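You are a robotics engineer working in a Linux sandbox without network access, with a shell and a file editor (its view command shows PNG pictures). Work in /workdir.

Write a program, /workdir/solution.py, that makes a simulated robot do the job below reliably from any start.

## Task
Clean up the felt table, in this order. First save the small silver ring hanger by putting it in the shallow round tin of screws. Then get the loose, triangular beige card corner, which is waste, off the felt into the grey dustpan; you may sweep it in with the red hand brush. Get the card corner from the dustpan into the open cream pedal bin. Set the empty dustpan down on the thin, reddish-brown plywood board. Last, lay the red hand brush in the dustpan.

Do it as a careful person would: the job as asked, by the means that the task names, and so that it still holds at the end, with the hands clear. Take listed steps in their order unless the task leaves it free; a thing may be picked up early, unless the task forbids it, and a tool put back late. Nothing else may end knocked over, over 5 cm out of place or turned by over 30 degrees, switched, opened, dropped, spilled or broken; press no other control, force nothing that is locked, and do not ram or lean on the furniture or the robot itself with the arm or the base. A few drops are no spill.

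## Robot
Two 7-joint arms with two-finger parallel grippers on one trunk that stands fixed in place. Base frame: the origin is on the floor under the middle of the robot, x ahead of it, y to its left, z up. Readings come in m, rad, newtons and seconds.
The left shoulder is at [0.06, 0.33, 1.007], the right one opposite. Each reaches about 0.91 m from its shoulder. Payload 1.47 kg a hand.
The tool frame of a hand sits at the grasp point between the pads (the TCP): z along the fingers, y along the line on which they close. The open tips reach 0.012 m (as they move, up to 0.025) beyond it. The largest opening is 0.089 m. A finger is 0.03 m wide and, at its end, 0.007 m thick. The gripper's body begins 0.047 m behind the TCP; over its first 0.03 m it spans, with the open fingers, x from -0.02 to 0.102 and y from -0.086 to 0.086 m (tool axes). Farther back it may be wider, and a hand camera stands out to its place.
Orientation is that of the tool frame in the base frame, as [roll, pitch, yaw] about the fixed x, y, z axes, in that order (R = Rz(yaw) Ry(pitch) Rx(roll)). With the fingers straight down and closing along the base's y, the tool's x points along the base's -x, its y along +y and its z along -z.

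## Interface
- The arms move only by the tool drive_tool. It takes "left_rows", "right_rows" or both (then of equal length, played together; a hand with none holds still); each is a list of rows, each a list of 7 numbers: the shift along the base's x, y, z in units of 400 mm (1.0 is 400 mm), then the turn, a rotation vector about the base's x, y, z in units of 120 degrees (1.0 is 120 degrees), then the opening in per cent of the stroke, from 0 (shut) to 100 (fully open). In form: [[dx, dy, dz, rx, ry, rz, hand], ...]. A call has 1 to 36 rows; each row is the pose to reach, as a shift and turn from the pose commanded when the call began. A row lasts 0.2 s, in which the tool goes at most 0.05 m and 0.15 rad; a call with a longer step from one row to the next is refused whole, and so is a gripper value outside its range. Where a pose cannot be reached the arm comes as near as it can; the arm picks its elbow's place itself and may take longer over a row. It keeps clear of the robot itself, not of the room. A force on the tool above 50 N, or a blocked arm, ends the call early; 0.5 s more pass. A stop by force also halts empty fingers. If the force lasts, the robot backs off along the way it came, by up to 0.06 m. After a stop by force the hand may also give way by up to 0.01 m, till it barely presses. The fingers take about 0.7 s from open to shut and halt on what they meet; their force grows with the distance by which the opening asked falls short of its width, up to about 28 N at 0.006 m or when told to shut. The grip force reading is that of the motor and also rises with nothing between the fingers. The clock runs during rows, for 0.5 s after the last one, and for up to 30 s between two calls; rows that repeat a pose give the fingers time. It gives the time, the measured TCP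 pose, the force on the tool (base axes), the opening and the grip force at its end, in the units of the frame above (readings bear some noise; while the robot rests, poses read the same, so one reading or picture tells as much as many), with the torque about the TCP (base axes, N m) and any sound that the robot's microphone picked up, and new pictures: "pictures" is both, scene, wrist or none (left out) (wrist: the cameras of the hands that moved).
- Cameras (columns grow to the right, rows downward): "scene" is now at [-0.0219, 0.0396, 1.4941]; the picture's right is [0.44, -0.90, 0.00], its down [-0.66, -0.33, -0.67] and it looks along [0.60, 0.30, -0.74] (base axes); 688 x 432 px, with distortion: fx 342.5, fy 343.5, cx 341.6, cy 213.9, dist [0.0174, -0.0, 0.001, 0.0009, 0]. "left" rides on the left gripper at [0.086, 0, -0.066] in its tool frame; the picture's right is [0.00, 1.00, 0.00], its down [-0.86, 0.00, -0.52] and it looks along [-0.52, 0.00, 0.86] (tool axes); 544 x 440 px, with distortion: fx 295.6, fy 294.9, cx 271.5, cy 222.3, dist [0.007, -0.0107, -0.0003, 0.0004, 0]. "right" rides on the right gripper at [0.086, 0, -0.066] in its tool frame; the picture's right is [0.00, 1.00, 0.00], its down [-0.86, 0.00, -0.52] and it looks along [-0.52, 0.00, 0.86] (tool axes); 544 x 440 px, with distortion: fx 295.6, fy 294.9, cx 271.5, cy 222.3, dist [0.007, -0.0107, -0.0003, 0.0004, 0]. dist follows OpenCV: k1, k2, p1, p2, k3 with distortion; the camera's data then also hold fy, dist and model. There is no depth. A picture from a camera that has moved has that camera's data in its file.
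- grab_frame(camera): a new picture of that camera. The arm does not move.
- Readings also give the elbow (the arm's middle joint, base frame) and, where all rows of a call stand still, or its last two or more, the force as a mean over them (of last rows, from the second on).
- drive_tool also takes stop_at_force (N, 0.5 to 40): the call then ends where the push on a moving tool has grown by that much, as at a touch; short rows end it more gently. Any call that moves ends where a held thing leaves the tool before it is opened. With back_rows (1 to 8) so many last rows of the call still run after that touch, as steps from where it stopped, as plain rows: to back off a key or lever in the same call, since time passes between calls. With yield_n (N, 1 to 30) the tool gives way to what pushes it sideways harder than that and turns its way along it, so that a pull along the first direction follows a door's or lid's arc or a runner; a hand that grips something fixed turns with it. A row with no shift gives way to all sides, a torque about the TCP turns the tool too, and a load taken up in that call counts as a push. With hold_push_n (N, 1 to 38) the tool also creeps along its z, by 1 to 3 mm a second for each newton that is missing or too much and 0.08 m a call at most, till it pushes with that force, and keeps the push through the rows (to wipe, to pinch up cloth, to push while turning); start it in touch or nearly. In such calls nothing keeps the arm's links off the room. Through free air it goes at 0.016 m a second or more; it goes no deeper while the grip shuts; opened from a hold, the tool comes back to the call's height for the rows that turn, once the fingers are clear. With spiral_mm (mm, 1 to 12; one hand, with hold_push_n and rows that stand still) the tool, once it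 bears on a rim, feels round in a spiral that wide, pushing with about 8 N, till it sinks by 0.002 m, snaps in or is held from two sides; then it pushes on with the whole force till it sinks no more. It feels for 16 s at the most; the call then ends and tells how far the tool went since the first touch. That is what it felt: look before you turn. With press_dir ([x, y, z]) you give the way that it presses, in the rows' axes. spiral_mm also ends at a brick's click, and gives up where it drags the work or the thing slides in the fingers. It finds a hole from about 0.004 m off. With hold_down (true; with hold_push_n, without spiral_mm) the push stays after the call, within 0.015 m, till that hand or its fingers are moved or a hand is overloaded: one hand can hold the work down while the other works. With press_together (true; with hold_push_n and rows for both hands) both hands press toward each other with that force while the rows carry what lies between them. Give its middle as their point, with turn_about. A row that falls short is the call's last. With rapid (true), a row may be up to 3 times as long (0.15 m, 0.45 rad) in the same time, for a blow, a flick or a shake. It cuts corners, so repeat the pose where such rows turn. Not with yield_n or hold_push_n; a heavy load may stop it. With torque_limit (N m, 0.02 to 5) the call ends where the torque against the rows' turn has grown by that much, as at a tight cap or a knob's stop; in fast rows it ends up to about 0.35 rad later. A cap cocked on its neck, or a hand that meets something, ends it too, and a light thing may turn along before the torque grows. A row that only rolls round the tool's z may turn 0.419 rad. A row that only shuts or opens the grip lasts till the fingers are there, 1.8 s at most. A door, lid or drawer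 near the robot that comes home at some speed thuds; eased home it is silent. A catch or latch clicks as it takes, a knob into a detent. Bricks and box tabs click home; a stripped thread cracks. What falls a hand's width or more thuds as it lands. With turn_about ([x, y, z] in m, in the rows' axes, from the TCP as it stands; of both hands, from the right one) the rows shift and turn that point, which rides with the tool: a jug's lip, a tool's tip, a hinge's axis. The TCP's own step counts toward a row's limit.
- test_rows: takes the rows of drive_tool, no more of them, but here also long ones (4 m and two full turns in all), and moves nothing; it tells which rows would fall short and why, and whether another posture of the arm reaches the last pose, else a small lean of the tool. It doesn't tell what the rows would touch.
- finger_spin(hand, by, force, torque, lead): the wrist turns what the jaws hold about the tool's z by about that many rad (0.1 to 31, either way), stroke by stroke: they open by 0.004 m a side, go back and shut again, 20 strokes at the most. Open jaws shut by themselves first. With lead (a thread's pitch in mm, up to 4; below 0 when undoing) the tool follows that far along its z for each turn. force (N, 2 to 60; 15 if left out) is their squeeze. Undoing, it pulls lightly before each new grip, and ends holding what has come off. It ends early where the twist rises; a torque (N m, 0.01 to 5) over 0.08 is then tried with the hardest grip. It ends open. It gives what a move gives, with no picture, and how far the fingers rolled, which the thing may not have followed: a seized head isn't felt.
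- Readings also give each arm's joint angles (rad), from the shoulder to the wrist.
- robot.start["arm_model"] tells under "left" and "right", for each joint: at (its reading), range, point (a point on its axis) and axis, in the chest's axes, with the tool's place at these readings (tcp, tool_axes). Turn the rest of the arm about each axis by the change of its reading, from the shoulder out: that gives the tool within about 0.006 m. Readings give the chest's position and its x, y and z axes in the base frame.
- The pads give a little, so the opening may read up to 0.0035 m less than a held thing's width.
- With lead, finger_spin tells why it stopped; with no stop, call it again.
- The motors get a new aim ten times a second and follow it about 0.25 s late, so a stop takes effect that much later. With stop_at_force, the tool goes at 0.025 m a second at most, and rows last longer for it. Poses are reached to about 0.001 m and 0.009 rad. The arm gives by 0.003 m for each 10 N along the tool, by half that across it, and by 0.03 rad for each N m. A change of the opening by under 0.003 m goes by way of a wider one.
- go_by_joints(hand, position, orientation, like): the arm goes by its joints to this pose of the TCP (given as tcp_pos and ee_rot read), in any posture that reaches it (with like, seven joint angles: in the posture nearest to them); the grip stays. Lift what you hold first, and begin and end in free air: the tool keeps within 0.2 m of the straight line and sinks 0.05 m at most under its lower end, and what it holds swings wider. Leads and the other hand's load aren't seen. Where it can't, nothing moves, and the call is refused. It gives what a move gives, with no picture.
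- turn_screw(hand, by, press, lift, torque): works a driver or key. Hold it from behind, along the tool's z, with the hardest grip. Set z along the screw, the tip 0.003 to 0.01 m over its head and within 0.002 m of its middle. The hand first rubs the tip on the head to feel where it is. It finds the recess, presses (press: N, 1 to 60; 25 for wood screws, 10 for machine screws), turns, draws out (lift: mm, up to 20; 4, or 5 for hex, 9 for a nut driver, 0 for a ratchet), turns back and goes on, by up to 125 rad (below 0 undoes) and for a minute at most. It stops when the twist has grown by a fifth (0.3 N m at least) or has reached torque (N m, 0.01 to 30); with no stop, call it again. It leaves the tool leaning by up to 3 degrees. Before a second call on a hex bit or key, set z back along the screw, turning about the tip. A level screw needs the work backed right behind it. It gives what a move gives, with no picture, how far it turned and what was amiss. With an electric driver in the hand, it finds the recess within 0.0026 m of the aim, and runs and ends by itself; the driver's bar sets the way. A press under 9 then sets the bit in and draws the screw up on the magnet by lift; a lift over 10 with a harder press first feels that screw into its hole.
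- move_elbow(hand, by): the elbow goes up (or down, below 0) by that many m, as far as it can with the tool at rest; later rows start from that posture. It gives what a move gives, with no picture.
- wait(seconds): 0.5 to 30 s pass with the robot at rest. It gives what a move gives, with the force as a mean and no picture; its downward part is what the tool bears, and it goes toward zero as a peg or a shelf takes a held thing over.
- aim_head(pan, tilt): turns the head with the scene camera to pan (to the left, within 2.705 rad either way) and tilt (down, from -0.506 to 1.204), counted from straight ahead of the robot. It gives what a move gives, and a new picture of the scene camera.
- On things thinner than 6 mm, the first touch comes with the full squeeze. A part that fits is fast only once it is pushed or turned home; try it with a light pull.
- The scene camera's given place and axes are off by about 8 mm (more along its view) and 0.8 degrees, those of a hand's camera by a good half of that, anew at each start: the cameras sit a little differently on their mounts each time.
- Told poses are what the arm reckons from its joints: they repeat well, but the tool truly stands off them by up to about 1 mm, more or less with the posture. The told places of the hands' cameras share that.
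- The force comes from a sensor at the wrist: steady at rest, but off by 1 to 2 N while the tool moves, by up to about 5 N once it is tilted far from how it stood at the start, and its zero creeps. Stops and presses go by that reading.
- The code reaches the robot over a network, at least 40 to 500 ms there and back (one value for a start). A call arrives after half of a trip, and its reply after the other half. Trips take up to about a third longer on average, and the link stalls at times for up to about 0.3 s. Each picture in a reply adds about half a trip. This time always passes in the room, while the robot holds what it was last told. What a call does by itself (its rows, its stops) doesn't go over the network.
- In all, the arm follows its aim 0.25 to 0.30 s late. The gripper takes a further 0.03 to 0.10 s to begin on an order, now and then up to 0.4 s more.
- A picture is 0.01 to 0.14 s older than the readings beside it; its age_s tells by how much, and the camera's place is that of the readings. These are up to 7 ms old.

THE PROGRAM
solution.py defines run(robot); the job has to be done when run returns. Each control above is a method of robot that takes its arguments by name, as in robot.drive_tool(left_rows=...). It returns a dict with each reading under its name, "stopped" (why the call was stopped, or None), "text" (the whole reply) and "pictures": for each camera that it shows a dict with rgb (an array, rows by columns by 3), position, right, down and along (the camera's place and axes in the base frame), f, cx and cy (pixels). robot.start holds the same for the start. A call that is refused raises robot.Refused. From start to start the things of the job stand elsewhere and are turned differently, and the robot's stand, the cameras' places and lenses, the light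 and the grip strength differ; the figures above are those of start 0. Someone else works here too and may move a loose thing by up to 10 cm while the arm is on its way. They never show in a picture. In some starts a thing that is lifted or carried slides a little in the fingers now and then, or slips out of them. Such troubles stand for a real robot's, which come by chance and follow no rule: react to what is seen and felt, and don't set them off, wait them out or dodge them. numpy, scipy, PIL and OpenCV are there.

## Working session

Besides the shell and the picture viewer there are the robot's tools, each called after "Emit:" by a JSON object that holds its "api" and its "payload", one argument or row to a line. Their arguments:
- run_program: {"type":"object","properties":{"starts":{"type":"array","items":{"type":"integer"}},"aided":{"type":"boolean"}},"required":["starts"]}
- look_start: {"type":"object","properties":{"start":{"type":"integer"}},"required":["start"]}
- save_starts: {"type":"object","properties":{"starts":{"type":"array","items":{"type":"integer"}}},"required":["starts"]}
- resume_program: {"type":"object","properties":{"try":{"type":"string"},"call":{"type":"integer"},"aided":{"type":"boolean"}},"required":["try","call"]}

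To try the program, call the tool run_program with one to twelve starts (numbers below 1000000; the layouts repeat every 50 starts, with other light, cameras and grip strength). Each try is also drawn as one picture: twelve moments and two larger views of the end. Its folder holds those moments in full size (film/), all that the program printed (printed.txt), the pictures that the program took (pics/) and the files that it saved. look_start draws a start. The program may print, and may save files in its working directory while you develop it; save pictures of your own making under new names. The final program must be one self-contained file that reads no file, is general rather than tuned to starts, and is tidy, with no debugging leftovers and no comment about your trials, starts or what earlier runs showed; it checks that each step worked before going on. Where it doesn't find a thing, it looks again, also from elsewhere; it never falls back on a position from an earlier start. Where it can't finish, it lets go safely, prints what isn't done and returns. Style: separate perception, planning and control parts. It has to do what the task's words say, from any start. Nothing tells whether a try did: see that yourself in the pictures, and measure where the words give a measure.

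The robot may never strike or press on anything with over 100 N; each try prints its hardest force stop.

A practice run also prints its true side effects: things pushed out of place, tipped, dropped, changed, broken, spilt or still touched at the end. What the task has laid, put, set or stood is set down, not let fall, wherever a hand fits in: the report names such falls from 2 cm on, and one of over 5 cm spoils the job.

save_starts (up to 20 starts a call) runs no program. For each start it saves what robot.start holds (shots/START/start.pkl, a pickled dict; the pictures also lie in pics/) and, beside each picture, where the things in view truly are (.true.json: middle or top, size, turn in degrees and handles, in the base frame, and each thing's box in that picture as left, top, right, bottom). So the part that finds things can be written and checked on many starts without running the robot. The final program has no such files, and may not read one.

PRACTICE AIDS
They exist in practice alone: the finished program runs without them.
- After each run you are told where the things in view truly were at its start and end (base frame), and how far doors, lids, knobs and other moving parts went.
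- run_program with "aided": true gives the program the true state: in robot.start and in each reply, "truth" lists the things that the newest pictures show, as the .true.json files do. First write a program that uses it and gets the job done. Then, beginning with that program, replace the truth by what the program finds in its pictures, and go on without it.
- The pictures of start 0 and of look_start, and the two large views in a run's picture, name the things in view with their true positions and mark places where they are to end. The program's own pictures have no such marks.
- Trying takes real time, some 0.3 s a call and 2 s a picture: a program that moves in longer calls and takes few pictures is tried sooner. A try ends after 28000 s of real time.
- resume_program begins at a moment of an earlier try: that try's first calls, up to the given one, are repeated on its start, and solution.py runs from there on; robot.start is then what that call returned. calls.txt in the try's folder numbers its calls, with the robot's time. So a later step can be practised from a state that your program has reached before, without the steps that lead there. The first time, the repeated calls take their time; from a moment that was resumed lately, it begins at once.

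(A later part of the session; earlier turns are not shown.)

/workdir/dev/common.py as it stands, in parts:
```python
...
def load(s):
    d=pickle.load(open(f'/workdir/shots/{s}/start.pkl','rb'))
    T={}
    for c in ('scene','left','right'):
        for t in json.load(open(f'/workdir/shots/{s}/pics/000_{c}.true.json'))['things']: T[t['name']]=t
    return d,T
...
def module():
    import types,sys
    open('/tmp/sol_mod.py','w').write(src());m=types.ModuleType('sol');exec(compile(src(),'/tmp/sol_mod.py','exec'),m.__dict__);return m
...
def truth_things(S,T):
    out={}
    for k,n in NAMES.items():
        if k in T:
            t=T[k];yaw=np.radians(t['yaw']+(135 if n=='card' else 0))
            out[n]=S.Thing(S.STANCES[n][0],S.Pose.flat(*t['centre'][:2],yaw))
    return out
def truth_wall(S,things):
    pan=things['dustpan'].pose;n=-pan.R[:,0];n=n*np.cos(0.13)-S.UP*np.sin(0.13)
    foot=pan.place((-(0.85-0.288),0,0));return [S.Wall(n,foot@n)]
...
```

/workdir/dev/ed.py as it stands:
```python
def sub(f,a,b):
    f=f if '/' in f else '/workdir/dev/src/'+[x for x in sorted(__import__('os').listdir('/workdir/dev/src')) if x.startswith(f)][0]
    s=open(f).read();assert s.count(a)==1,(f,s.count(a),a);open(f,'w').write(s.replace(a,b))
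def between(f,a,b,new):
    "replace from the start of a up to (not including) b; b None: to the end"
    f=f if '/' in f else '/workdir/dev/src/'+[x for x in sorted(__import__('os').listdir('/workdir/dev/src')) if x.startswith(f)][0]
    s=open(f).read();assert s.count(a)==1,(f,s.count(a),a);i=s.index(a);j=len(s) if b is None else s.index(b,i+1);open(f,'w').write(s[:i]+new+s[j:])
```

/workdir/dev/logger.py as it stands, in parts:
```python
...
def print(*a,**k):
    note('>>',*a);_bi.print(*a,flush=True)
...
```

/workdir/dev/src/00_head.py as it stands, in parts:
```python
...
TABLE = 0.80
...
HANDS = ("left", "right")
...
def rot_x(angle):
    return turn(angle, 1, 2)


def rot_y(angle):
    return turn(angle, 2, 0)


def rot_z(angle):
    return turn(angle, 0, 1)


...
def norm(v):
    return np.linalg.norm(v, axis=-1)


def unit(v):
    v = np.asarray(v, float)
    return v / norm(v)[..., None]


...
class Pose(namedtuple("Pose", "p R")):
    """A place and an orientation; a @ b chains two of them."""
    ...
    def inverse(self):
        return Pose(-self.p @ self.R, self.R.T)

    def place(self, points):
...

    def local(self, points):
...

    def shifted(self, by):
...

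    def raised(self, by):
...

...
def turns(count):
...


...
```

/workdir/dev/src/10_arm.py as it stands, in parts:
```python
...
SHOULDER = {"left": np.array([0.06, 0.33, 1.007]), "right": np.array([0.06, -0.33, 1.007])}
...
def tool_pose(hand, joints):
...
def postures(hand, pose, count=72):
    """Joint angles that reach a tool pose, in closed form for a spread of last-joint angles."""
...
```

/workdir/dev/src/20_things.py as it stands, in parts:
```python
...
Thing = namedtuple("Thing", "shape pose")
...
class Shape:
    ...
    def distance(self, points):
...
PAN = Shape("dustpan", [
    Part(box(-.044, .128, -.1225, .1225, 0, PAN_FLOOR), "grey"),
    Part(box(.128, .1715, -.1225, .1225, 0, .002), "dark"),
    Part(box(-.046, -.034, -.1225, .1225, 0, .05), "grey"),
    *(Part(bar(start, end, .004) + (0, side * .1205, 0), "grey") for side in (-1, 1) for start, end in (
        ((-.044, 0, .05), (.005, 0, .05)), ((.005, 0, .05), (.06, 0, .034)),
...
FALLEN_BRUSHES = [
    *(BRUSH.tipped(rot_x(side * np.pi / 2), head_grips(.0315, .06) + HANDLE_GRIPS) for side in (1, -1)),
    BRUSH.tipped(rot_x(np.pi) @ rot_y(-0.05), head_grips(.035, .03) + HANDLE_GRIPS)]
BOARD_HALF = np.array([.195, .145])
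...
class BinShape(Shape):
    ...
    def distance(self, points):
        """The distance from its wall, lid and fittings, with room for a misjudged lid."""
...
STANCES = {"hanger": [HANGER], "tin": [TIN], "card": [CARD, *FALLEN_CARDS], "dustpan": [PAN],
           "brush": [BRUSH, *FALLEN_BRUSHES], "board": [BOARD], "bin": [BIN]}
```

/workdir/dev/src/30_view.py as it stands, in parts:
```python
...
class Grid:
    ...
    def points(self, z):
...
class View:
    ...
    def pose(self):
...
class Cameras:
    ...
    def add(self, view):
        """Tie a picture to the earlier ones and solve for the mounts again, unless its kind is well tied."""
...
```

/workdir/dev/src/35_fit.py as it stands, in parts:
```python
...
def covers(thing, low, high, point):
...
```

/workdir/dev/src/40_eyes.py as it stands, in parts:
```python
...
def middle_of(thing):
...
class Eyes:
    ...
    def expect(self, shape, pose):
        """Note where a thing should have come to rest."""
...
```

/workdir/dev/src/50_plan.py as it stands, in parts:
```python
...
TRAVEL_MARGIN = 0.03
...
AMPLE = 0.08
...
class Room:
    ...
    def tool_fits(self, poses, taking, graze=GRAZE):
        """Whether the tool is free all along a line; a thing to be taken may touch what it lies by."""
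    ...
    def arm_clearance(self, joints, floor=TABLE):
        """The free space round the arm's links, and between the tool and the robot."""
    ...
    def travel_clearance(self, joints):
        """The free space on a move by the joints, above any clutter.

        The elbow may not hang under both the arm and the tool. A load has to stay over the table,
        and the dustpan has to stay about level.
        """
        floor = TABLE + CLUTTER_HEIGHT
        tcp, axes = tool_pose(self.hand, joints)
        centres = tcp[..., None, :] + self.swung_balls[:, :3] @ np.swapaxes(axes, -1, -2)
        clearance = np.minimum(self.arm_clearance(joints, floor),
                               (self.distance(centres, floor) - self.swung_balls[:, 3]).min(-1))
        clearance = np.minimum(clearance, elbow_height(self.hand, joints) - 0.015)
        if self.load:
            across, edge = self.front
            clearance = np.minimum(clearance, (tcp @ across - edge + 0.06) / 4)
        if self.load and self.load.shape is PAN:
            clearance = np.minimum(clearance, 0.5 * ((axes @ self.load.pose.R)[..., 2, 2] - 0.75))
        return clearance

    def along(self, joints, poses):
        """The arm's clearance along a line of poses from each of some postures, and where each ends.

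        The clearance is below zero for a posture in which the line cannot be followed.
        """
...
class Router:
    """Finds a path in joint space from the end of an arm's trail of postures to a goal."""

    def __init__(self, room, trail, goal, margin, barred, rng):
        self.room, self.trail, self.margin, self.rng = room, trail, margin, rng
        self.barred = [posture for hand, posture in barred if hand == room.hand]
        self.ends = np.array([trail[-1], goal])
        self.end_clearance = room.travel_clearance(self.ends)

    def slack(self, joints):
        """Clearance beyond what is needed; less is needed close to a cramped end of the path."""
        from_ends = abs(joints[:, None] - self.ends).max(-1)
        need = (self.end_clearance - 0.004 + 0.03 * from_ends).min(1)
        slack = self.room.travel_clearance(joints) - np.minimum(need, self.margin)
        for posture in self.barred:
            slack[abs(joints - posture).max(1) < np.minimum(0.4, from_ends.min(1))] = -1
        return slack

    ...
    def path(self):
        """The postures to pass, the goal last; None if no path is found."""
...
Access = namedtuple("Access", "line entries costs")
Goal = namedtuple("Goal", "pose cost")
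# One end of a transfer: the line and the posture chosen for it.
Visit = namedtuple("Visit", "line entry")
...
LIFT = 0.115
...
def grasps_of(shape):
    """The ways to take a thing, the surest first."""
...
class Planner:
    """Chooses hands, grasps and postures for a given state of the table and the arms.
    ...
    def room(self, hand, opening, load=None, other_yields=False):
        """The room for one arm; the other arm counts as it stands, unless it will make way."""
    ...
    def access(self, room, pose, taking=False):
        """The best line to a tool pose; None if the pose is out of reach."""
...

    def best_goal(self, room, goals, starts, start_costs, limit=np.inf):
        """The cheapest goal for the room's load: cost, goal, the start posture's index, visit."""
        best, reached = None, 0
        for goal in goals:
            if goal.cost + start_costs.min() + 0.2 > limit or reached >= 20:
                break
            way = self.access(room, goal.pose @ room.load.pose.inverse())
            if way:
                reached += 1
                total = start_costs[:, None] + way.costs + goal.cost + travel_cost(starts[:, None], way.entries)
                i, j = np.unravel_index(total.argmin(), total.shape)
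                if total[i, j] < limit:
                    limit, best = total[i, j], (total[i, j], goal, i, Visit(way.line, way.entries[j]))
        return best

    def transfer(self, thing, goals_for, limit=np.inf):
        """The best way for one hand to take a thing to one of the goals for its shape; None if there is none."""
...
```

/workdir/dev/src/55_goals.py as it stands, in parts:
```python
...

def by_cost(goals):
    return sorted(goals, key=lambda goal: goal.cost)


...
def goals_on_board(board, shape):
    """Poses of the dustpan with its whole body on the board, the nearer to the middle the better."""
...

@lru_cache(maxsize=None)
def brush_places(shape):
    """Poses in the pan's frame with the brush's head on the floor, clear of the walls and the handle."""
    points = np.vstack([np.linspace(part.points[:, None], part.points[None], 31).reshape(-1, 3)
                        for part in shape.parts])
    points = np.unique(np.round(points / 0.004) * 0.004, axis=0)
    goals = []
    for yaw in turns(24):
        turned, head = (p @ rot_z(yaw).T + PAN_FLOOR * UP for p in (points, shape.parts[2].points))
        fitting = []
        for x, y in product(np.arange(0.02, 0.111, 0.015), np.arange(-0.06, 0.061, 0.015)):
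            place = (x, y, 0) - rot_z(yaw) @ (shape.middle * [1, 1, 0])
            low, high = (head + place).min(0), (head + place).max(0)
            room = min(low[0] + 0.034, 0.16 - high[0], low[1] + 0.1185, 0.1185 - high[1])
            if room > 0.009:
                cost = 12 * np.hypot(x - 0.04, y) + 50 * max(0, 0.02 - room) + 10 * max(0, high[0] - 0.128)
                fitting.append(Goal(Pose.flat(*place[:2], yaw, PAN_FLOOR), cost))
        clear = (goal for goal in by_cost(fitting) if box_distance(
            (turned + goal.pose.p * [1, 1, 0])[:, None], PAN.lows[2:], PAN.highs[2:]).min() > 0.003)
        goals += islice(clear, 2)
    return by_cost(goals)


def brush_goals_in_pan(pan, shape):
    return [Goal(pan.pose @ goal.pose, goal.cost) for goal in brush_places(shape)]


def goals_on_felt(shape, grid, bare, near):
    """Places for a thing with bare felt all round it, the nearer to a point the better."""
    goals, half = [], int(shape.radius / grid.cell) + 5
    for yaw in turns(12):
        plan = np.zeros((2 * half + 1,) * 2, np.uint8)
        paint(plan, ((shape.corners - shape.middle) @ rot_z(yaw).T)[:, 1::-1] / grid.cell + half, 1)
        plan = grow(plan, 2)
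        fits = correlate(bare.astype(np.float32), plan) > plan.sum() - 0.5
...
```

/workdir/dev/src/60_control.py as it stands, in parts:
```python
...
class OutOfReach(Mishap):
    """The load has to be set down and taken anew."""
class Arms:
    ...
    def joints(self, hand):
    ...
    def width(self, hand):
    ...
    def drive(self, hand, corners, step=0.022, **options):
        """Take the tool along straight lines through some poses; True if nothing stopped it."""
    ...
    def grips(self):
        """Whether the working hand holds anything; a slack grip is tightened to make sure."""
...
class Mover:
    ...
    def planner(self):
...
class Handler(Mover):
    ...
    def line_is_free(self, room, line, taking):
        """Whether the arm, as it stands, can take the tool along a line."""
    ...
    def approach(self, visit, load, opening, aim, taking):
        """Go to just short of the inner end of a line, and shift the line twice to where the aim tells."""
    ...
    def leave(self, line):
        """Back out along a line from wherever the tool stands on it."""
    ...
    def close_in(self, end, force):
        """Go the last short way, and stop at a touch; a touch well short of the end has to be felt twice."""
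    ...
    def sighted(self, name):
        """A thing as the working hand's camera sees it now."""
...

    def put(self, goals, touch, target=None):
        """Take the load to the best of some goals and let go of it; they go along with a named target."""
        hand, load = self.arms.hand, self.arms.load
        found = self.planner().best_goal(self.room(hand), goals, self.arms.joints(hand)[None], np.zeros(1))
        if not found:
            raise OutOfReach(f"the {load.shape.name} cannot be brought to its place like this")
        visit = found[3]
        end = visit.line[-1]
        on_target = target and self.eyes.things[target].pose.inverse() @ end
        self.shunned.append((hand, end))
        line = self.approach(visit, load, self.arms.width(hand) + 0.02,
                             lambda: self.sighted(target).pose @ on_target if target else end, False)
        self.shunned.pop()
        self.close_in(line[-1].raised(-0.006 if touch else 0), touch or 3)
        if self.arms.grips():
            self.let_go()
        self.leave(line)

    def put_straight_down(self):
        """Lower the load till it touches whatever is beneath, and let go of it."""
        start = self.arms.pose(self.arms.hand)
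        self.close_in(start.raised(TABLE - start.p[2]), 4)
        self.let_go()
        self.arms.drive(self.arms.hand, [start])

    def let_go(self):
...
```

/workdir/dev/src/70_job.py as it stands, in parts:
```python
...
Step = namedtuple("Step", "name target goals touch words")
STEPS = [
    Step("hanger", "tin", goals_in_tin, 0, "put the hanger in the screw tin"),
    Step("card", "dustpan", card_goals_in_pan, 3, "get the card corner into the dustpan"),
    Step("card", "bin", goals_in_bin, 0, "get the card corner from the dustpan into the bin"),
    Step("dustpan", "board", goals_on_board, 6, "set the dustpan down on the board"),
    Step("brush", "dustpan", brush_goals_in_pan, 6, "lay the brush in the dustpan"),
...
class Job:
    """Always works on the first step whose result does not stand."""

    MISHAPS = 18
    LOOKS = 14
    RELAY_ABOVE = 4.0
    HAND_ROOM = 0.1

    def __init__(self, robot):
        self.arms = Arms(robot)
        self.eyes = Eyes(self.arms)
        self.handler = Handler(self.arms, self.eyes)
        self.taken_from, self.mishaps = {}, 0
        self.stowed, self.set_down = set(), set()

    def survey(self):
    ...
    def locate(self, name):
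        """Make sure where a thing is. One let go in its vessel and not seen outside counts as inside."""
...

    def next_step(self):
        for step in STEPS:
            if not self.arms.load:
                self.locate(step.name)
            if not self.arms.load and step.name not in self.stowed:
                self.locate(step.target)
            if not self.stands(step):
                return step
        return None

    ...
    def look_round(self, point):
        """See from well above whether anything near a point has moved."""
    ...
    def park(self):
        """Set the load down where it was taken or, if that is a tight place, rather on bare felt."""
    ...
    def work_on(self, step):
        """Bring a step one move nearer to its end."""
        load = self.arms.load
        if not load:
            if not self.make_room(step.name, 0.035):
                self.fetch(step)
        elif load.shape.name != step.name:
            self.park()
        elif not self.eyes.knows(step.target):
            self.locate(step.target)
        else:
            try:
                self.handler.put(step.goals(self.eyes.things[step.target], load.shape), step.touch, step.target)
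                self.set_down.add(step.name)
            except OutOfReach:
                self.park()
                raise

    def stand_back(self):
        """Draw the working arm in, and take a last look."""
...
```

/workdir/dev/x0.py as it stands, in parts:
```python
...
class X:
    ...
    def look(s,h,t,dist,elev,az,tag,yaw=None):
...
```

View /workdir/view/a.png

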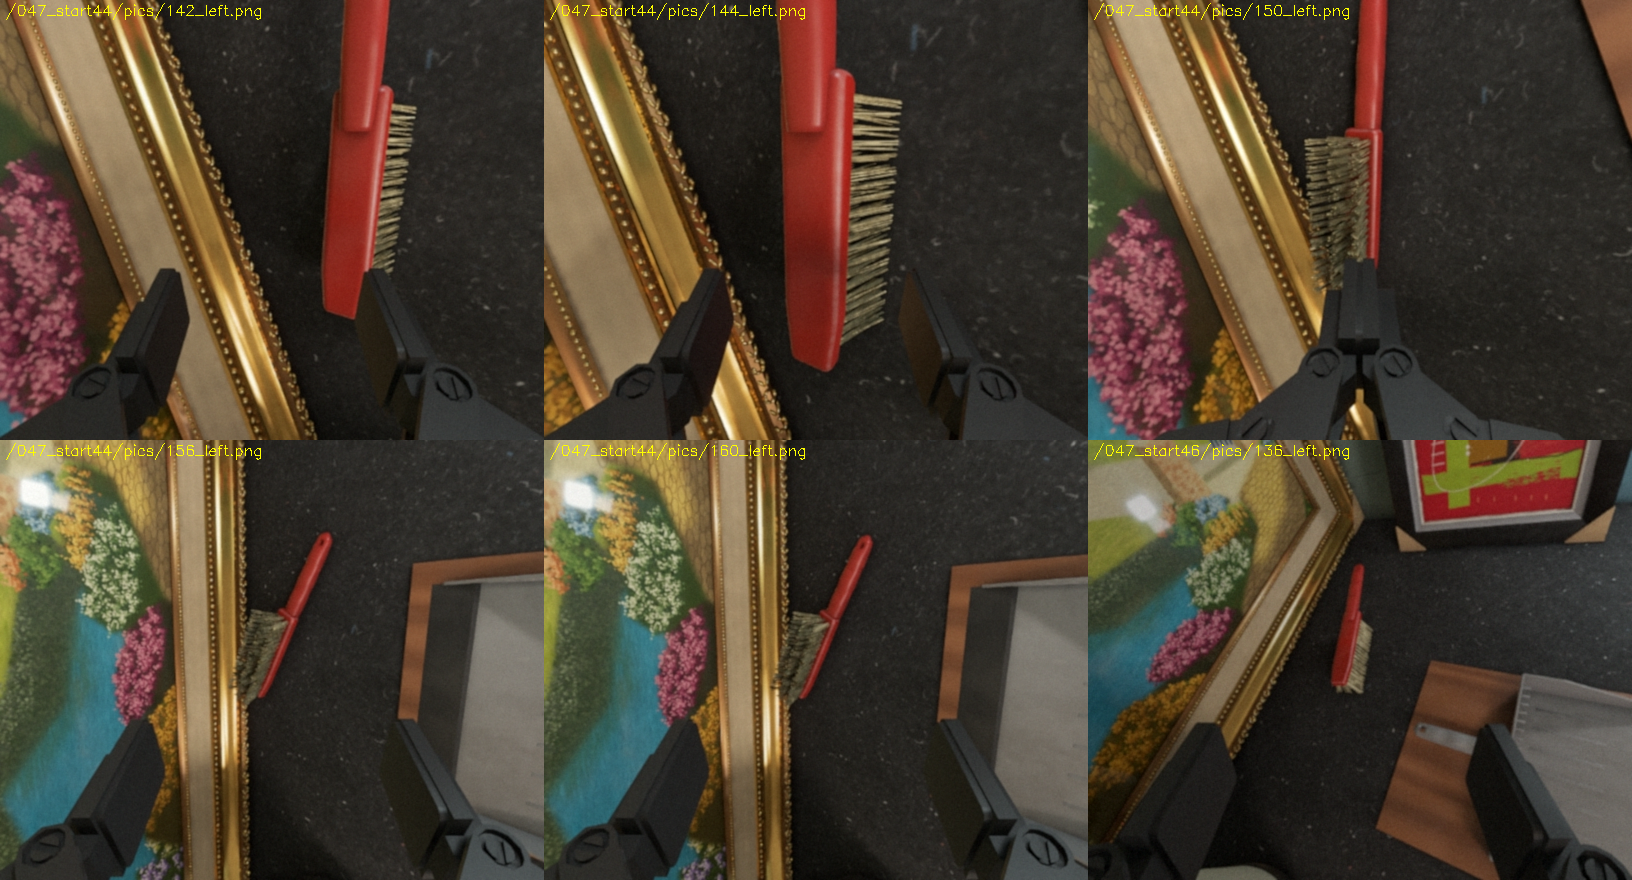

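```bash
cd /workdir; cat > dev/tfar.py <<'E'
import sys,time; sys.path.insert(0,'/workdir/dev')
from common import *
S=module();np.set_printoptions(precision=3,suppress=True,linewidth=200)
def scene(s):
    d,T=load(s%100);th=truth_things(S,T);W=truth_wall(S,th);J={h:np.array(d[h+'_joint angles']) for h in S.HANDS}
    pan=th["dustpan"].pose;front=(pan.R[:,1],pan.p@pan.R[:,1]-.205)
    for n in('hanger','card'): th.pop(n,None)
    th['dustpan']=S.Thing(S.PAN,S.goals_on_board(th['board'],S.PAN)[0].pose)
    if s==144:
        sh=S.FALLEN_BRUSHES[2];R=S.rot_z(np.radians(150));th['brush']=S.Thing(sh,S.Pose(np.array([.85,.8,.8])-R@(sh.middle*[1,1,0]),R))
    return th,W,front,J
if __name__=='__main__':
  for s in (0,46,144):
    th,W,front,J=scene(s);b=th['bin'];br=th['brush']
    print(s,'nearest brush point',S.norm(br.pose.place(br.shape.corners)-S.SHOULDER['left']).min().round(3))
    for label,dy in (('as is',0),('bin +2',.02),('bin +4',.04),('bin +8',.08),('no bin',2)):
        t2=dict(th);t2['bin']=S.Thing(b.shape,b.pose.shifted(np.array([0,dy,0])))
        P=S.Planner(t2,W,front,J);ok=[]
        for g in S.grasps_of(br.shape):
            w=P.access(P.room('left',g.opening,g.load,True),br.pose@g.pose,True)
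            if w: ok.append((round(g.cost,1),round(float(w.costs.min()),1),round(float(g.pose.p[0]),3),round(np.degrees(np.arccos(-g.pose.R[2,2])))))
        print('  ',label,len(ok),ok[:4],flush=True)
E
OMP_NUM_THREADS=1 timeout 300 python3 dev/tfar.py
```

```text
0 nearest brush point 0.824
   as is 0 []
   bin +2 0 []
   bin +4 0 []
   bin +8 0 []
   no bin 10 [(np.float64(1.5), 0.6, 0.079, 49), (np.float64(1.5), 0.2, 0.078, 41), (np.float64(1.5), 0.2, 0.078, 41), (np.float64(1.7), 0.2, 0.108, 37)]
46 nearest brush point 0.874
   as is 0 []
   bin +2 0 []
   bin +4 3 [(np.float64(2.6), 1.6, 0.131, 70), (np.float64(2.9), 1.6, 0.131, 72), (np.float64(3.1), 1.7, 0.131, 73)]
   bin +8 13 [(np.float64(1.6), 1.2, 0.13, 58), (np.float64(1.9), 1.6, 0.131, 70), (np.float64(2.3), 1.4, 0.13, 59), (np.float64(2.3), 1.3, 0.13, 59)]
   no bin 28 [(np.float64(1.2), 0.1, 0.11, 58), (np.float64(1.4), 0.2, 0.129, 45), (np.float64(1.5), 0.2, 0.111, 70), (np.float64(1.6), 0.0, 0.13, 58)]
144 nearest brush point 0.855
   as is 0 []
   bin +2 0 []
   bin +4 0 []
   bin +8 0 []
   no bin 0 []
```

```bash
cd /workdir; grep -n "===== take dustpan" -A42 runs/046_start262/log.txt | cut -c1-150 | grep -v "^--" | tail -34; cat dev/logger.py | cut -c1-170 | head -70
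```

```text
136- 85  167.2 drive l p[0.497 0.207 0.872] w0.0297 g0 F[ 0.  -0.4  0. ] 
137- 86    0.0 grab_ left
138-  find dustpan 6/-0
139- 87  170.0 drive l p[0.496 0.207 0.832] w0.0297 g0 F[-0.1  0.   0.2] 
140- 88  171.6 drive l p[0.496 0.207 0.832] w0.0029 g25 F[-1.3 -0.1 -0.1]  [dustpan (0.374, 0.238, 0.832, -90.0, 0) rel[ 0.03  -0.122 -0.001]]
141- 89  173.7 drive l p[0.498 0.208 0.948] w0.0033 g24 F[ 0.2  0.  -2.3]  [dustpan (0.375, 0.238, 0.94, -90.0, 1) rel[ 0.03  -0.123  0.007]]
142-===== put dustpan board
143-  route 3 0.03 [0.057 0.074] 0.5s
144- 90  175.3 go_by l p[0.489 0.175 1.025] w0.0033 g25 F[ 0.  -0.7 -2.4]  [dustpan (0.377, 0.231, 1.02, -103.0, 1) rel[ 0.03  -0.122  0.007]]
145- 91  176.8 go_by l p[0.504 0.181 1.025] w0.0033 g24 F[ 0.  -0.3 -3.1]  [dustpan (0.427, 0.28, 1.014, -129.0, 2) rel[ 0.029 -0.122  0.008]]
146- 92  178.3 go_by l p[0.519 0.187 1.024] w0.0033 g24 F[ 0.  -0.2 -2.7]  [dustpan (0.493, 0.309, 1.009, -155.0, 4) rel[ 0.029 -0.122  0.008]]
147- 93  179.8 go_by l p[0.533 0.195 1.025] w0.0033 g24 F[ 0.2  0.2 -2.7]  [dustpan (0.563, 0.315, 1.007, 180.0, 6) rel[ 0.029 -0.122  0.008]]
148- 94  181.2 go_by l p[0.546 0.203 1.026] w0.0033 g24 F[-0.1 -0.6 -2.4]  [dustpan (0.626, 0.297, 1.003, 154.0, 8) rel[ 0.029 -0.121  0.016]]
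149- 95  182.7 go_by l p[0.56  0.212 1.026] w0.0033 g25 F[ 0.  -0.4 -2.3]  [dustpan (0.674, 0.262, 1.01, 128.0, 9) rel[ 0.028 -0.121  0.016]]
150- 96  184.2 go_by l p[0.574 0.222 1.028] w0.0033 g24 F[ 0.1  0.  -2.2]  [dustpan (0.698, 0.218, 1.023, 102.0, 11) rel[ 0.029 -0.12   0.016]]
151- 97  185.7 go_by l p[0.587 0.233 1.031] w0.0033 g24 F[ 0.1 -0.4 -1.9]  [dustpan (0.698, 0.176, 1.037, 76.0, 12) rel[ 0.029 -0.12   0.016]]
152- 98  187.7 go_by l p[0.581 0.331 0.952] w0.0033 g24 F[ 0.  -0.2 -2.7]  [dustpan (0.7, 0.3, 0.936, 89.0, 2) rel[ 0.029 -0.12   0.016]]
153- 99    0.0 grab_ left
154-  find board NO
155-100  189.6 aim_h 
156-  find board 2/0
157-101  193.8 drive l p[0.578 0.329 0.875] w0.0033 g24 F[ 0.2 -0.2 -2.7]  [dustpan (0.698, 0.3, 0.859, 90.0, 2) rel[ 0.029 -0.12   0.017]]
158-102    0.0 grab_ left
159-  find board NO
160-103  195.3 aim_h 
161-  find board 4/1
162-104  197.8 drive l p[0.578 0.327 0.85 ] w0.0029 g25 F[ 0.  -0.2 -1.5] STOP stopped in row 3 (left hand): the force on the tool changed by as much 
163-105  199.0 drive l p[0.578 0.327 0.85 ] w0.0029 g24 F[ 0.   0.  -1.5] STOP stopped in row 2 (left hand): the force on the tool changed by as much 
164-106  201.4 drive l p[0.576 0.327 0.849] w0.0172 g0 F[-0.1  0.  -0.2] 
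165-107  203.3 drive l p[0.576 0.327 0.952] w0.0176 g0 F[ 0.1  0.1 -0.2] 
166-===== look dustpan None
167-108    0.0 grab_ left
168-  find dustpan 3/-1
169-  transfer left c1.4 g0.3 x0.03 lean 30 roll 0 0.6s

import pickle as _pk, builtins as _bi, time as _time
NAMES={'picture hanger':'hanger','screw tin':'tin','card corner':'card','dustpan':'dustpan','pedal bin':'bin','plywood backing board':'board','hand brush':'brush'}
np.set_printoptions(precision=3,suppress=True,linewidth=220)
_call=Arms.call;LAST={};PICS=[];CTX={};_LOG=[]
def note(*a):
    if not _LOG: _LOG.append(open('log.txt','w'))
    _bi.print(*a,file=_LOG[0],flush=True)
def print(*a,**k):
    note('>>',*a);_bi.print(*a,flush=True)
def dump(control,a,r):
    r=r and {k:({c:{x:y for x,y in p.items() if x!='rgb'} for c,p in (v or {}).items()} if k=='pictures' else v) for k,v in r.items()}
    with open('replies.pkl','ab') as f: _pk.dump((control,a,r),f)
def keep(arms,r):
    for c,p in (r.get('pictures') or {}).items():
        H=arms;load=H.load
        PICS.append(dict(camera=c,position=np.array(p['position']),along=np.array(p['along']),n=CTX.get('n',0),stage=CTX.get('stage'),truth=r.get('truth'),
            readings={k:v for k,v in arms.readings.items() if k.startswith(('left_','right_'))},
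            load=(H.hand,load.shape.name,load.pose.p,load.pose.R) if load else None))
        _pk.dump(PICS,open('pics.pkl','wb'))
def call(self,control,**a):
    if not PICS: keep(self,self.robot.start);dump('start',{},self.robot.start)
    CTX['n']=CTX.get('n',0)+1
    try: r=_call(self,control,**a)
    except self.robot.Refused as e: note('REFUSED',control,e,a.get('like'));dump(control,a,None);raise
    keep(self,r);dump(control,a,r)
    h=a.get('hand') or ('left' if 'left_rows' in a else 'right' if 'right_rows' in a else None);o='%3d %6.1f %s '%(CTX['n'],r.get('time',0),control[:5])
    if h: o+='%s p%s w%.4f g%.0f F%s '%(h[0],self.pose(h).p,self.width(h),r[h+'_gripper_force'],np.array(r[h+'_wrist_force']))
    if 'camera' in a: o+=a['camera']
    if 'like' in a and abs(self.joints(h)-a['like']).max()>.15: o+='dq%s '%(self.joints(h)-a['like']).round(2)
    if r.get('stopped'): o+='STOP '+r['stopped'][:110]
    snd=[l for l in r.get('text','').split('\n') if 'heard' in l.lower() or 'thud' in l.lower()]
    if snd: o+=' SOUND %s'%snd
    for t in r.get('truth') or []:
        n=NAMES.get(t['name'])
        if n:
            v=(*t['centre'],t['yaw'],t['tilt'])
            if n in LAST and (norm(np.array(v[:3])-LAST[n][:3])>0.002 or abs(v[3]-LAST[n][3])>1.5 or abs(v[4]-LAST[n][4])>1.5):
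                o+=' [%s %s'%(n,v)
                if h: o+=' rel%s'%self.pose(h).local(v[:3])
                o+=']';LAST[n]=v
            LAST.setdefault(n,v)
    note(o);return r
Arms.call=call

def _wrap(cls,fn,pre=None,post=None):
    f=getattr(cls,fn)
    def g(s,*a,**k):
        if pre: pre(s,*a,**k)
        t=_time.time();r=f(s,*a,**k)
        if post: post(s,r,_time.time()-t,*a,**k)
        return r
    setattr(cls,fn,g)
def _stage(*a): CTX['stage']=a if len(a)>1 else a[0];note('=====',*a)
def _err(th):
    n=th.shape.name
    if n not in LAST: return '%s(%.3f %.3f %.0f)'%(n,*th.pose.p[:2],np.degrees(th.pose.yaw))
    v=LAST[n];sym={'board':180,'tin':1e-6}.get(n,360);k=STANCES[n].index(th.shape)
    return '%s%s %.0f/%.0f'%(n,'*'*k,1000*norm(th.pose.p[:2]-v[:2]),(np.degrees(th.pose.yaw)-v[3]-(135 if n=='card' else 0)+sym/2)%sym-sym/2)
def _plan(p): return p and '%s c%.1f g%.1f x%.2f lean %.0f roll %.0f'%(p.hand,p.cost,p.goal.cost,p.grasp.pose.p[0],np.degrees(np.arccos(-p.grasp.pose.R[2,2])),np.degrees(
CTX['stage']='survey'
_wrap(Job,'survey',None,lambda s,r,t:note('survey',[_err(x) for x in s.eyes.things.values()],s.eyes.walls,s.eyes.front))
_wrap(Job,'search',lambda s,n:_stage('look',n,None))
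_wrap(Job,'stand_back',lambda s:_stage('end',None,None))
_wrap(Job,'stow',lambda s,n:note('stowed',n))
_wrap(Handler,'take',lambda s,p:_stage('take',p.shape.name,None))
_wrap(Handler,'put',lambda s,g,t,target=None:_stage('put',s.arms.load.shape.name,target))
_wrap(Planner,'transfer',None,lambda s,r,t,*a:note('  transfer',_plan(r),'%.1fs'%t))
_wrap(Planner,'relay',None,lambda s,r,t,*a:print('relay',a[0].shape.name,'direct %.1f'%a[3],_plan(r),'%.0fs'%t))
_wrap(Planner,'vantage',None,lambda s,r,t,*a:note('  vantage',a[0],a[1],r and r[0],'%.1fs'%t))
```

```bash
cd /workdir; cat > dev/trake.py <<'E'
from tfar import *
from itertools import product
S.PAN.leans=(0,15,-15,30,-30,45,-45,58,-58,70,-70)
TIP=np.array([-.1715,0,.055])
for s in (0,46,144):
    th,W,front,J=scene(s);br=th['brush'];P=S.Planner(th,W,front,J)
    G=[g for g in S.grasps_of(S.PAN) if g.pose.R[0,2]<-.4]
    ok=[bool(P.access(P.room('left',g.opening,g.load,True),th['dustpan'].pose@g.pose,True)) for g in G]
    if s==0: print([(round(np.degrees(np.arccos(-g.pose.R[2,2]))),np.sign(g.pose.p[1]),round(g.pose.R[1,1])) for g in G])
    print(s,'grasps at board',np.array(ok,int))
    good=np.array([.5,0.1,.8]);side=br.pose.R[:,1]*np.sign(br.pose.R[:,1]@(good-br.pose.p))
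    for x in (.11,.06,0,-.06):
        H=br.pose.place((x,0,.018))-side*.05;res=[];t=time.time()
        for az,th_,roll in product(S.turns(18),np.radians((35,48,60)),S.turns(12)):
            R=S.rot_z(az)@S.rot_y(-th_)@S.rot_x(roll);pose=S.Pose(H-R@TIP,R)
            if pose.place(np.vstack([p.points for p in S.PAN.parts[:-1]]))[:,2].min()<.8+.05: continue
            for k,g in enumerate(G):
                tool=pose@g.pose;room=P.room('left',g.opening,g.load,True)
                if S.norm(tool.p-S.SHOULDER['left'])>.906: continue
                q=S.postures('left',tool)
                if not len(q) or not room.tool_fits([tool,tool.raised(.03),tool.raised(.06)],False): continue
                c=room.arm_clearance(q).max()
                if c>0: res.append((round(float(c),3),k,int(np.degrees(az)),int(np.degrees(th_)),int(np.degrees(roll))))
        print('  x',x,len(res),sorted(res)[::-1][:5],'%.0fs'%(time.time()-t),flush=True)
E
cd dev; OMP_NUM_THREADS=1 timeout 500 python3 trake.py | sed 's/np.float64//g' | cut -c1-260
```

```text
[(30, (-1.0), 1), (30, (1.0), 1), (45, (-1.0), 1), (45, (1.0), 1)]
0 grasps at board [0 0 0 0]
  x 0.11 2 [(0.012, 3, 239, 59, 239), (0.002, 3, 280, 48, 149)] 0s
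  x 0.06 5 [(0.031, 3, 260, 48, 180), (0.029, 1, 260, 48, 180), (0.011, 2, 220, 35, 180), (0.009, 1, 239, 59, 210), (0.005, 1, 260, 59, 180)] 0s
  x 0 2 [(0.017, 2, 220, 35, 180), (0.002, 3, 239, 59, 210)] 0s
  x -0.06 0 [] 0s
46 grasps at board [0 0 0 0]
  x 0.11 36 [(0.08, 3, 239, 48, 210), (0.08, 1, 239, 59, 210), (0.08, 1, 220, 59, 239), (0.079, 2, 220, 48, 149), (0.075, 3, 260, 48, 180)] 1s
  x 0.06 18 [(0.056, 3, 239, 48, 210), (0.05, 2, 200, 35, 180), (0.049, 0, 220, 48, 149), (0.046, 0, 200, 48, 180), (0.041, 3, 239, 35, 180)] 1s
  x 0 7 [(0.046, 3, 239, 35, 180), (0.027, 2, 200, 35, 180), (0.02, 1, 220, 48, 210), (0.017, 3, 239, 48, 180), (0.013, 1, 239, 48, 180)] 0s
  x -0.06 0 [] 0s
144 grasps at board [0 1 0 1]
  x 0.11 23 [(0.08, 3, 280, 59, 180), (0.08, 3, 280, 48, 180), (0.08, 3, 280, 48, 149), (0.08, 3, 260, 59, 210), (0.08, 3, 260, 48, 180)] 0s
  x 0.06 36 [(0.08, 3, 280, 59, 149), (0.08, 3, 280, 48, 149), (0.08, 3, 260, 59, 210), (0.08, 3, 260, 48, 180), (0.08, 3, 260, 48, 149)] 0s
  x 0 54 [(0.08, 3, 280, 48, 149), (0.08, 3, 260, 59, 180), (0.08, 3, 260, 48, 180), (0.08, 3, 239, 59, 210), (0.08, 3, 239, 48, 180)] 0s
  x -0.06 60 [(0.08, 3, 260, 48, 180), (0.08, 3, 260, 48, 149), (0.08, 3, 239, 59, 210), (0.08, 3, 239, 48, 210), (0.08, 3, 239, 48, 180)] 0s
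```

```bash
cd /workdir/dev; cp -r src src_v1; python3 - <<'E'
from ed import *
# --- planning
sub('50','''        The elbow may not hang under both the arm and the tool. A load has to stay over the table,
        and the dustpan has to stay about level.
''','''        The elbow may not hang under both the arm and the tool, and a load has to stay over the table.
''')
sub('50','''        if self.load and self.load.shape is PAN:
            clearance = np.minimum(clearance, 0.5 * ((axes @ self.load.pose.R)[..., 2, 2] - 0.75))
        return clearance
''','''        return clearance

    def tilt_room(self, joints):
        """How far the load is from tilting too much, on the scale of a clearance."""
        return 0.5 * ((tool_pose(self.hand, joints).R @ self.load.pose.R)[..., 2, 2] - 0.75)
''')
sub('50','''    """Finds a path in joint space from the end of an arm's trail of postures to a goal."""
''','''    """Finds a path in joint space from the end of an arm's trail of postures to a goal.

    A dustpan that is level at both ends stays about level on the way.
    """
''')
sub('50','''        self.end_clearance = room.travel_clearance(self.ends)
''','''        self.end_clearance = room.travel_clearance(self.ends)
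        self.level = room.load and room.load.shape is PAN and room.tilt_room(self.ends).min() > TRAVEL_MARGIN
''')
sub('50','''        slack = self.room.travel_clearance(joints) - np.minimum(need, self.margin)
''','''        clearance = np.minimum(self.room.travel_clearance(joints), self.room.tilt_room(joints) if self.level else AMPLE)
        slack = clearance - np.minimum(need, self.margin)
''')
sub('50','''Goal = namedtuple("Goal", "pose cost")
''','''# A pose for the load; where that serves as a rake, also the pull from there.
Goal = namedtuple("Goal", "pose cost pull", defaults=[None])
''')
sub('50','''    def best_goal(self, room''','''    def can_take(self, thing):
        return any(self.access(self.room(hand, grasp.opening, grasp.load, True), thing.pose @ grasp.pose, taking=True)
                   for grasp, hand in product(grasps_of(thing.shape), HANDS))

    def best_goal(self, room''')
f='/workdir/dev/src/55_goals.py'
open(f,'a').write('''

@lru_cache(maxsize=None)
def rake_poses():
    """Poses of the overturned dustpan with its handle's tip on the origin, and what each costs."""
    goals = []
    for yaw, slope, roll in product(turns(18), np.radians((36, 48, 60)), np.radians((0, 30, -30, 60, -60))):
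        axes = rot_z(yaw) @ rot_y(-slope) @ rot_x(np.pi + roll)
        tip, body = (points @ axes.T for points in (PAN.parts[-1].points[4:], PAN.corners[:-8]))
        pose = Pose(-np.append(tip.mean(0)[:2], tip[:, 2].min()), axes)
        if body[:, 2].min() + pose.p[2] > 0.045:
            goals.append(Goal(pose, abs(slope - 0.85) + 0.3 * abs(roll)))
    return goals


def goals_behind(things, brush, shape):
    """Poses in which the dustpan's handle hooks the brush, to draw it sideways toward the table's middle."""
    homeward = unit((0.6 * things["board"].pose.p - brush.pose.p) * [1, 1, 0])
    way = unit(brush.pose.R[:, 1] * np.sign(brush.pose.R[:, 1] @ homeward) + 0.6 * homeward)
    gaps, goals = np.arange(0.02, 0.14, 0.01), []
    shank = np.linspace(*shape.parts[-1].points.reshape(2, 4, 3), 9).reshape(-1, 3)
    for x, cost in ((.05, 0), (.075, .3), (.02, .3), (.1, .7), (-.01, .7), (-.05, 1.1), (-.09, 1.3)):
        point = brush.pose.place((x, brush.shape.middle[1], RAKE_HEIGHT))
        length = max([0.06] + [far for far in np.arange(0.08, 0.17, 0.02) if not covers(
            things["board"], -BOARD_HALF - 0.03, BOARD_HALF + 0.03, point + far * way)])
        for hook in rake_poses():
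            swept = point + hook.pose.place(shank) - gaps[:, None, None] * way
            swept[..., 2] = np.maximum(swept[..., 2], TABLE + brush.shape.highs[:, 2].max() - 0.005)
            free = gaps[brush.shape.distance(brush.pose.local(swept)).min(1) > 0.012]
            if len(free):
                pose = hook.pose.shifted(point - free[0] * way)
                goals.append(Goal(pose, cost + hook.cost + 3 * free[0], (length + 0.02) * way))
    return by_cost(goals)
''')
sub('55','''def by_cost(goals):''','''RAKE_HEIGHT = 0.012


def by_cost(goals):''')
# --- control
between('60','    def put(self, goals','    def put_straight_down','''    def bring(self, goals, target):
        """Take the load to just over the best of some goals, which go along with a named target.

        Gives that goal and the line to it.
        """
        hand, load = self.arms.hand, self.arms.load
        found = self.planner().best_goal(self.room(hand), goals, self.arms.joints(hand)[None], np.zeros(1))
        if not found:
            raise OutOfReach(f"the {load.shape.name} cannot be brought to its place like this")
        _, goal, _, visit = found
        end = visit.line[-1]
        on_target = target and self.eyes.things[target].pose.inverse() @ end
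        self.shunned.append((hand, end))
        line = self.approach(visit, load, self.arms.width(hand) + 0.02,
                             lambda: self.sighted(target).pose @ on_target if target else end, False)
        self.shunned.pop()
        return goal, line

    def put(self, goals, touch, target=None):
        """Take the load to the best of some goals and let go of it."""
        line = self.bring(goals, target)[1]
        self.close_in(line[-1].raised(-0.006 if touch else 0), touch or 3)
        if self.arms.grips():
            self.let_go()
        self.leave(line)

    def rake(self, goals, target):
        """Hook the load behind a thing and draw that along, as far as the way is free."""
        goal, line = self.bring(goals, target)
        self.close_in(line[-1], 3)
        hand, thing = self.arms.hand, self.eyes.things[target]
        room, start = self.room(hand), self.arms.pose(hand)
        room.things = [other for other in room.things if other is not thing]
        for pull in np.outer((1, 0.75, 0.5), goal.pull):
            if self.line_is_free(room, [start.shifted(pull), start.shifted(pull).raised(LIFT)], False):
                self.eyes.expect(thing.shape, thing.pose.shifted(pull))
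                self.arms.drive(hand, [start.shifted(pull)], stop_at_force=8)
                line = [start.shifted(pull).raised(LIFT), self.arms.pose(hand)]
                break
        else:
            self.shunned.append((hand, start))
        self.leave(line)

''')
# --- job
sub('70','''    LOOKS = 14
''','''    LOOKS = 14
    RAKINGS = 6
''')
sub('70','''        self.taken_from, self.mishaps = {}, 0
''','''        self.taken_from, self.mishaps = {}, 0
        self.raking, self.rakings = False, 0
''')
sub('70','''    def next_step(self):
        for step in STEPS:
''','''    def brush_is_out_of_reach(self):
        """Whether the brush lies on the felt where no hand can take it, also after a closer look."""
        for looked in (False, True):
            self.locate("brush")
            brush = self.eyes.things["brush"]
            if brush.pose.p[2] > TABLE or self.handler.planner().can_take(brush):
                return False
            if not looked:
                self.look_round(middle_of(brush))
        return True

    def must_rake(self):
        """Whether the empty dustpan is needed as a rake before it goes to the board."""
        if not self.arms.load:
            self.raking = self.rakings < self.RAKINGS and self.brush_is_out_of_reach()
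            self.rakings += self.raking
        return self.raking

    def next_step(self):
        for step in STEPS:
            if step.name == "dustpan" and self.must_rake():
                step = Step("dustpan", "brush", partial(goals_behind, self.eyes.things), 0, "rake the brush nearer")
''')
sub('70','''            try:
                self.handler.put(step.goals(self.eyes.things[step.target], load.shape), step.touch, step.target)
                self.set_down.add(step.name)
            except OutOfReach:
                self.park()
                raise
''','''            try:
                self.deliver(step, step.goals(self.eyes.things[step.target], load.shape))
            except OutOfReach:
                self.park()
                raise

    def deliver(self, step, goals):
        if step.target == "brush":
            self.handler.rake(goals, step.target)
            self.raking = False
            self.park()
        else:
            self.handler.put(goals, step.touch, step.target)
            self.set_down.add(step.name)
''')
E
cat > trake2.py <<'E'
from tfar import *
for s in map(int,sys.argv[1:]):
    th,W,front,J=scene(s);br=th['brush']
    if s<100: th['dustpan']=truth_things(S,load(s)[1])['dustpan']
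    P=S.Planner(th,W,front,J);t=time.time();print(s,'can take',P.can_take(br),'%.1fs'%(time.time()-t));t=time.time()
    G=S.goals_behind(th,br,S.PAN);print('  goals',len(G),'%.1fs'%(time.time()-t));t=time.time()
    x=P.transfer(th['dustpan'],lambda sh:G)
    if not x: print('  none %.1fs'%(time.time()-t));continue
    tip=x.goal.pose.place((-.1715,0,.055));tool=x.goal.pose@x.grasp.pose
    print('  ',x.hand,'cost %.1f goal %.1f'%(x.cost,x.goal.cost),'grasp',x.grasp.pose.p,x.grasp.pose.R[:,2],'tip',tip,br.pose.local(tip),'pull',x.goal.pull,'handle dir',-x.goal.pose.R[:,0],'tool',tool.p,tool.R[:,2],'%.1fs'%(time.time()-t))
    for k,sh in enumerate(S.STANCES['brush'][:3]):
        mid=S.middle_of(br)+x.goal.pull*(.85+.3*(k>0));R=br.pose.R;b2=S.Thing(sh,S.Pose(np.append((mid-R@sh.middle)[:2],.8),R))
        t2=scene(s)[0];t2['brush']=b2;P2=S.Planner(t2,W,front,J);y=P2.transfer(b2,S.partial(S.brush_goals_in_pan,t2['dustpan']))
        print('    after, stance',k,P2.can_take(b2),y and round(y.cost,1))
E
OMP_NUM_THREADS=1 timeout 500 python3 trake2.py 0 46 144 | cut -c1-330
```

```text
0 can take False 0.4s
  goals 1134 0.2s
  none 2.8s
46 can take False 0.3s
  goals 1134 0.2s
   left cost 2.3 goal 0.9 grasp [ 0.035 -0.12   0.035] [-0.5    0.    -0.866] tip [0.965 0.48  0.818] [ 0.079 -0.046  0.018] pull [-0.023 -0.118  0.   ] handle dir [ 0.629  0.229 -0.743] tool [0.89  0.324 0.985] [0.919 0.335 0.208] 5.4s
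    after, stance 0 True 5.0
    after, stance 1 False None
    after, stance 2 False None
144 can take False 0.1s
  goals 1134 0.2s
   left cost 1.6 goal 0.4 grasp [0.032 0.12  0.034] [-0.259  0.    -0.966] tip [0.845 0.884 0.817] [ 0.047 -0.07   0.016] pull [-0.096 -0.152  0.   ] handle dir [ 0.087  0.492 -0.866] tool [0.711 0.823 1.003] [0.168 0.951 0.259] 3.3s
    after, stance 0 True 1.8
    after, stance 1 True 1.6
    after, stance 2 True 2.1
```

```bash
cd /workdir/dev; cat > trake3.py <<'E'
from tfar import *
from collections import Counter
s=int(sys.argv[1]);th,W,front,J=scene(s);br=th['brush'];th['dustpan']=truth_things(S,load(s)[1])['dustpan']
P=S.Planner(th,W,front,J);G=S.goals_behind(th,br,S.PAN);print(G[0].pull)
for g in S.grasps_of(S.PAN):
    room=P.room('left',g.opening,g.load,True);pk=P.access(room,th['dustpan'].pose@g.pose,True);C=Counter();ex=[]
    for goal in G:
        tool=goal.pose@g.pose
        if S.norm(tool.p-S.SHOULDER['left'])>.906: C['far']+=1;continue
        q=S.postures('left',tool)
        if not len(q): C['noik']+=1;continue
        if not room.tool_fits([tool],False): C['tool']+=1;continue
        c=room.arm_clearance(q).max()
        if c<=0: C['arm']+=1;ex.append(c);continue
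        w=P.access(room,tool);C['ok' if w else 'line']+=1;ex.append(c)
    if ex: print(g.pose.p[1].round(2),g.pose.R[:,2].round(2),g.pose.R[1,1].round(),'pick',bool(pk),dict(C),np.sort(ex)[-3:])
E
OMP_NUM_THREADS=1 timeout 500 python3 trake3.py 0 | cut -c1-230
```

```text
[-0.096 -0.152  0.   ]
-0.12 [ 0.  0. -1.] 1.0 pick True {'far': 739, 'noik': 244, 'tool': 146, 'arm': 5} [-0.054 -0.049 -0.041]
-0.12 [ 0.  0. -1.] -1.0 pick True {'far': 739, 'noik': 243, 'tool': 147, 'arm': 5} [-0.054 -0.05  -0.041]
0.12 [ 0.  0. -1.] 1.0 pick True {'far': 765, 'noik': 237, 'tool': 110, 'arm': 22} [-0.027 -0.027 -0.017]
0.12 [ 0.  0. -1.] -1.0 pick True {'far': 765, 'noik': 237, 'tool': 104, 'arm': 28} [-0.028 -0.028 -0.017]
-0.12 [-0.26  0.   -0.97] 1.0 pick True {'far': 739, 'noik': 202, 'tool': 185, 'arm': 8} [-0.043 -0.042 -0.041]
-0.12 [ 0.26 -0.   -0.97] -1.0 pick True {'far': 741, 'noik': 296, 'tool': 96, 'arm': 1} [-0.052]
-0.12 [ 0.26  0.   -0.97] 1.0 pick True {'far': 741, 'noik': 294, 'tool': 98, 'arm': 1} [-0.052]
-0.12 [-0.26  0.   -0.97] -1.0 pick True {'far': 739, 'noik': 202, 'tool': 185, 'arm': 8} [-0.042 -0.042 -0.041]
0.12 [-0.26  0.   -0.97] 1.0 pick False {'far': 757, 'noik': 201, 'tool': 137, 'arm': 39} [-0.003 -0.001 -0.001]
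0.12 [ 0.26 -0.   -0.97] -1.0 pick True {'far': 763, 'noik': 290, 'tool': 66, 'arm': 15} [-0.048 -0.047 -0.046]
0.12 [ 0.26  0.   -0.97] 1.0 pick True {'far': 763, 'noik': 290, 'tool': 68, 'arm': 13} [-0.048 -0.045 -0.043]
0.12 [-0.26  0.   -0.97] -1.0 pick False {'far': 757, 'noik': 201, 'tool': 132, 'arm': 44} [-0.003 -0.001 -0.001]
-0.12 [-0.5   0.   -0.87] 1.0 pick True {'far': 739, 'noik': 187, 'tool': 196, 'arm': 12} [-0.045 -0.044 -0.044]
0.12 [-0.5   0.   -0.87] 1.0 pick False {'far': 755, 'noik': 185, 'tool': 146, 'arm': 43, 'ok': 3, 'line': 2} [0.005 0.013 0.02 ]
0.12 [ 0.5  -0.   -0.87] -1.0 pick True {'far': 762, 'noik': 350, 'arm': 5, 'tool': 17} [-0.048 -0.046 -0.045]
0.12 [ 0.5   0.   -0.87] 1.0 pick True {'far': 762, 'noik': 349, 'tool': 20, 'arm': 3} [-0.056 -0.047 -0.046]
-0.12 [-0.71  0.   -0.71] 1.0 pick True {'far': 739, 'noik': 192, 'tool': 188, 'arm': 15} [-0.042 -0.041 -0.025]
0.12 [-0.71  0.   -0.71] 1.0 pick False {'far': 754, 'noik': 189, 'tool': 141, 'arm': 46, 'line': 4} [0.009 0.01  0.017]
0.12 [ 0.71 -0.   -0.71] -1.0 pick True {'far': 765, 'noik': 368, 'arm': 1} [-0.044]
```

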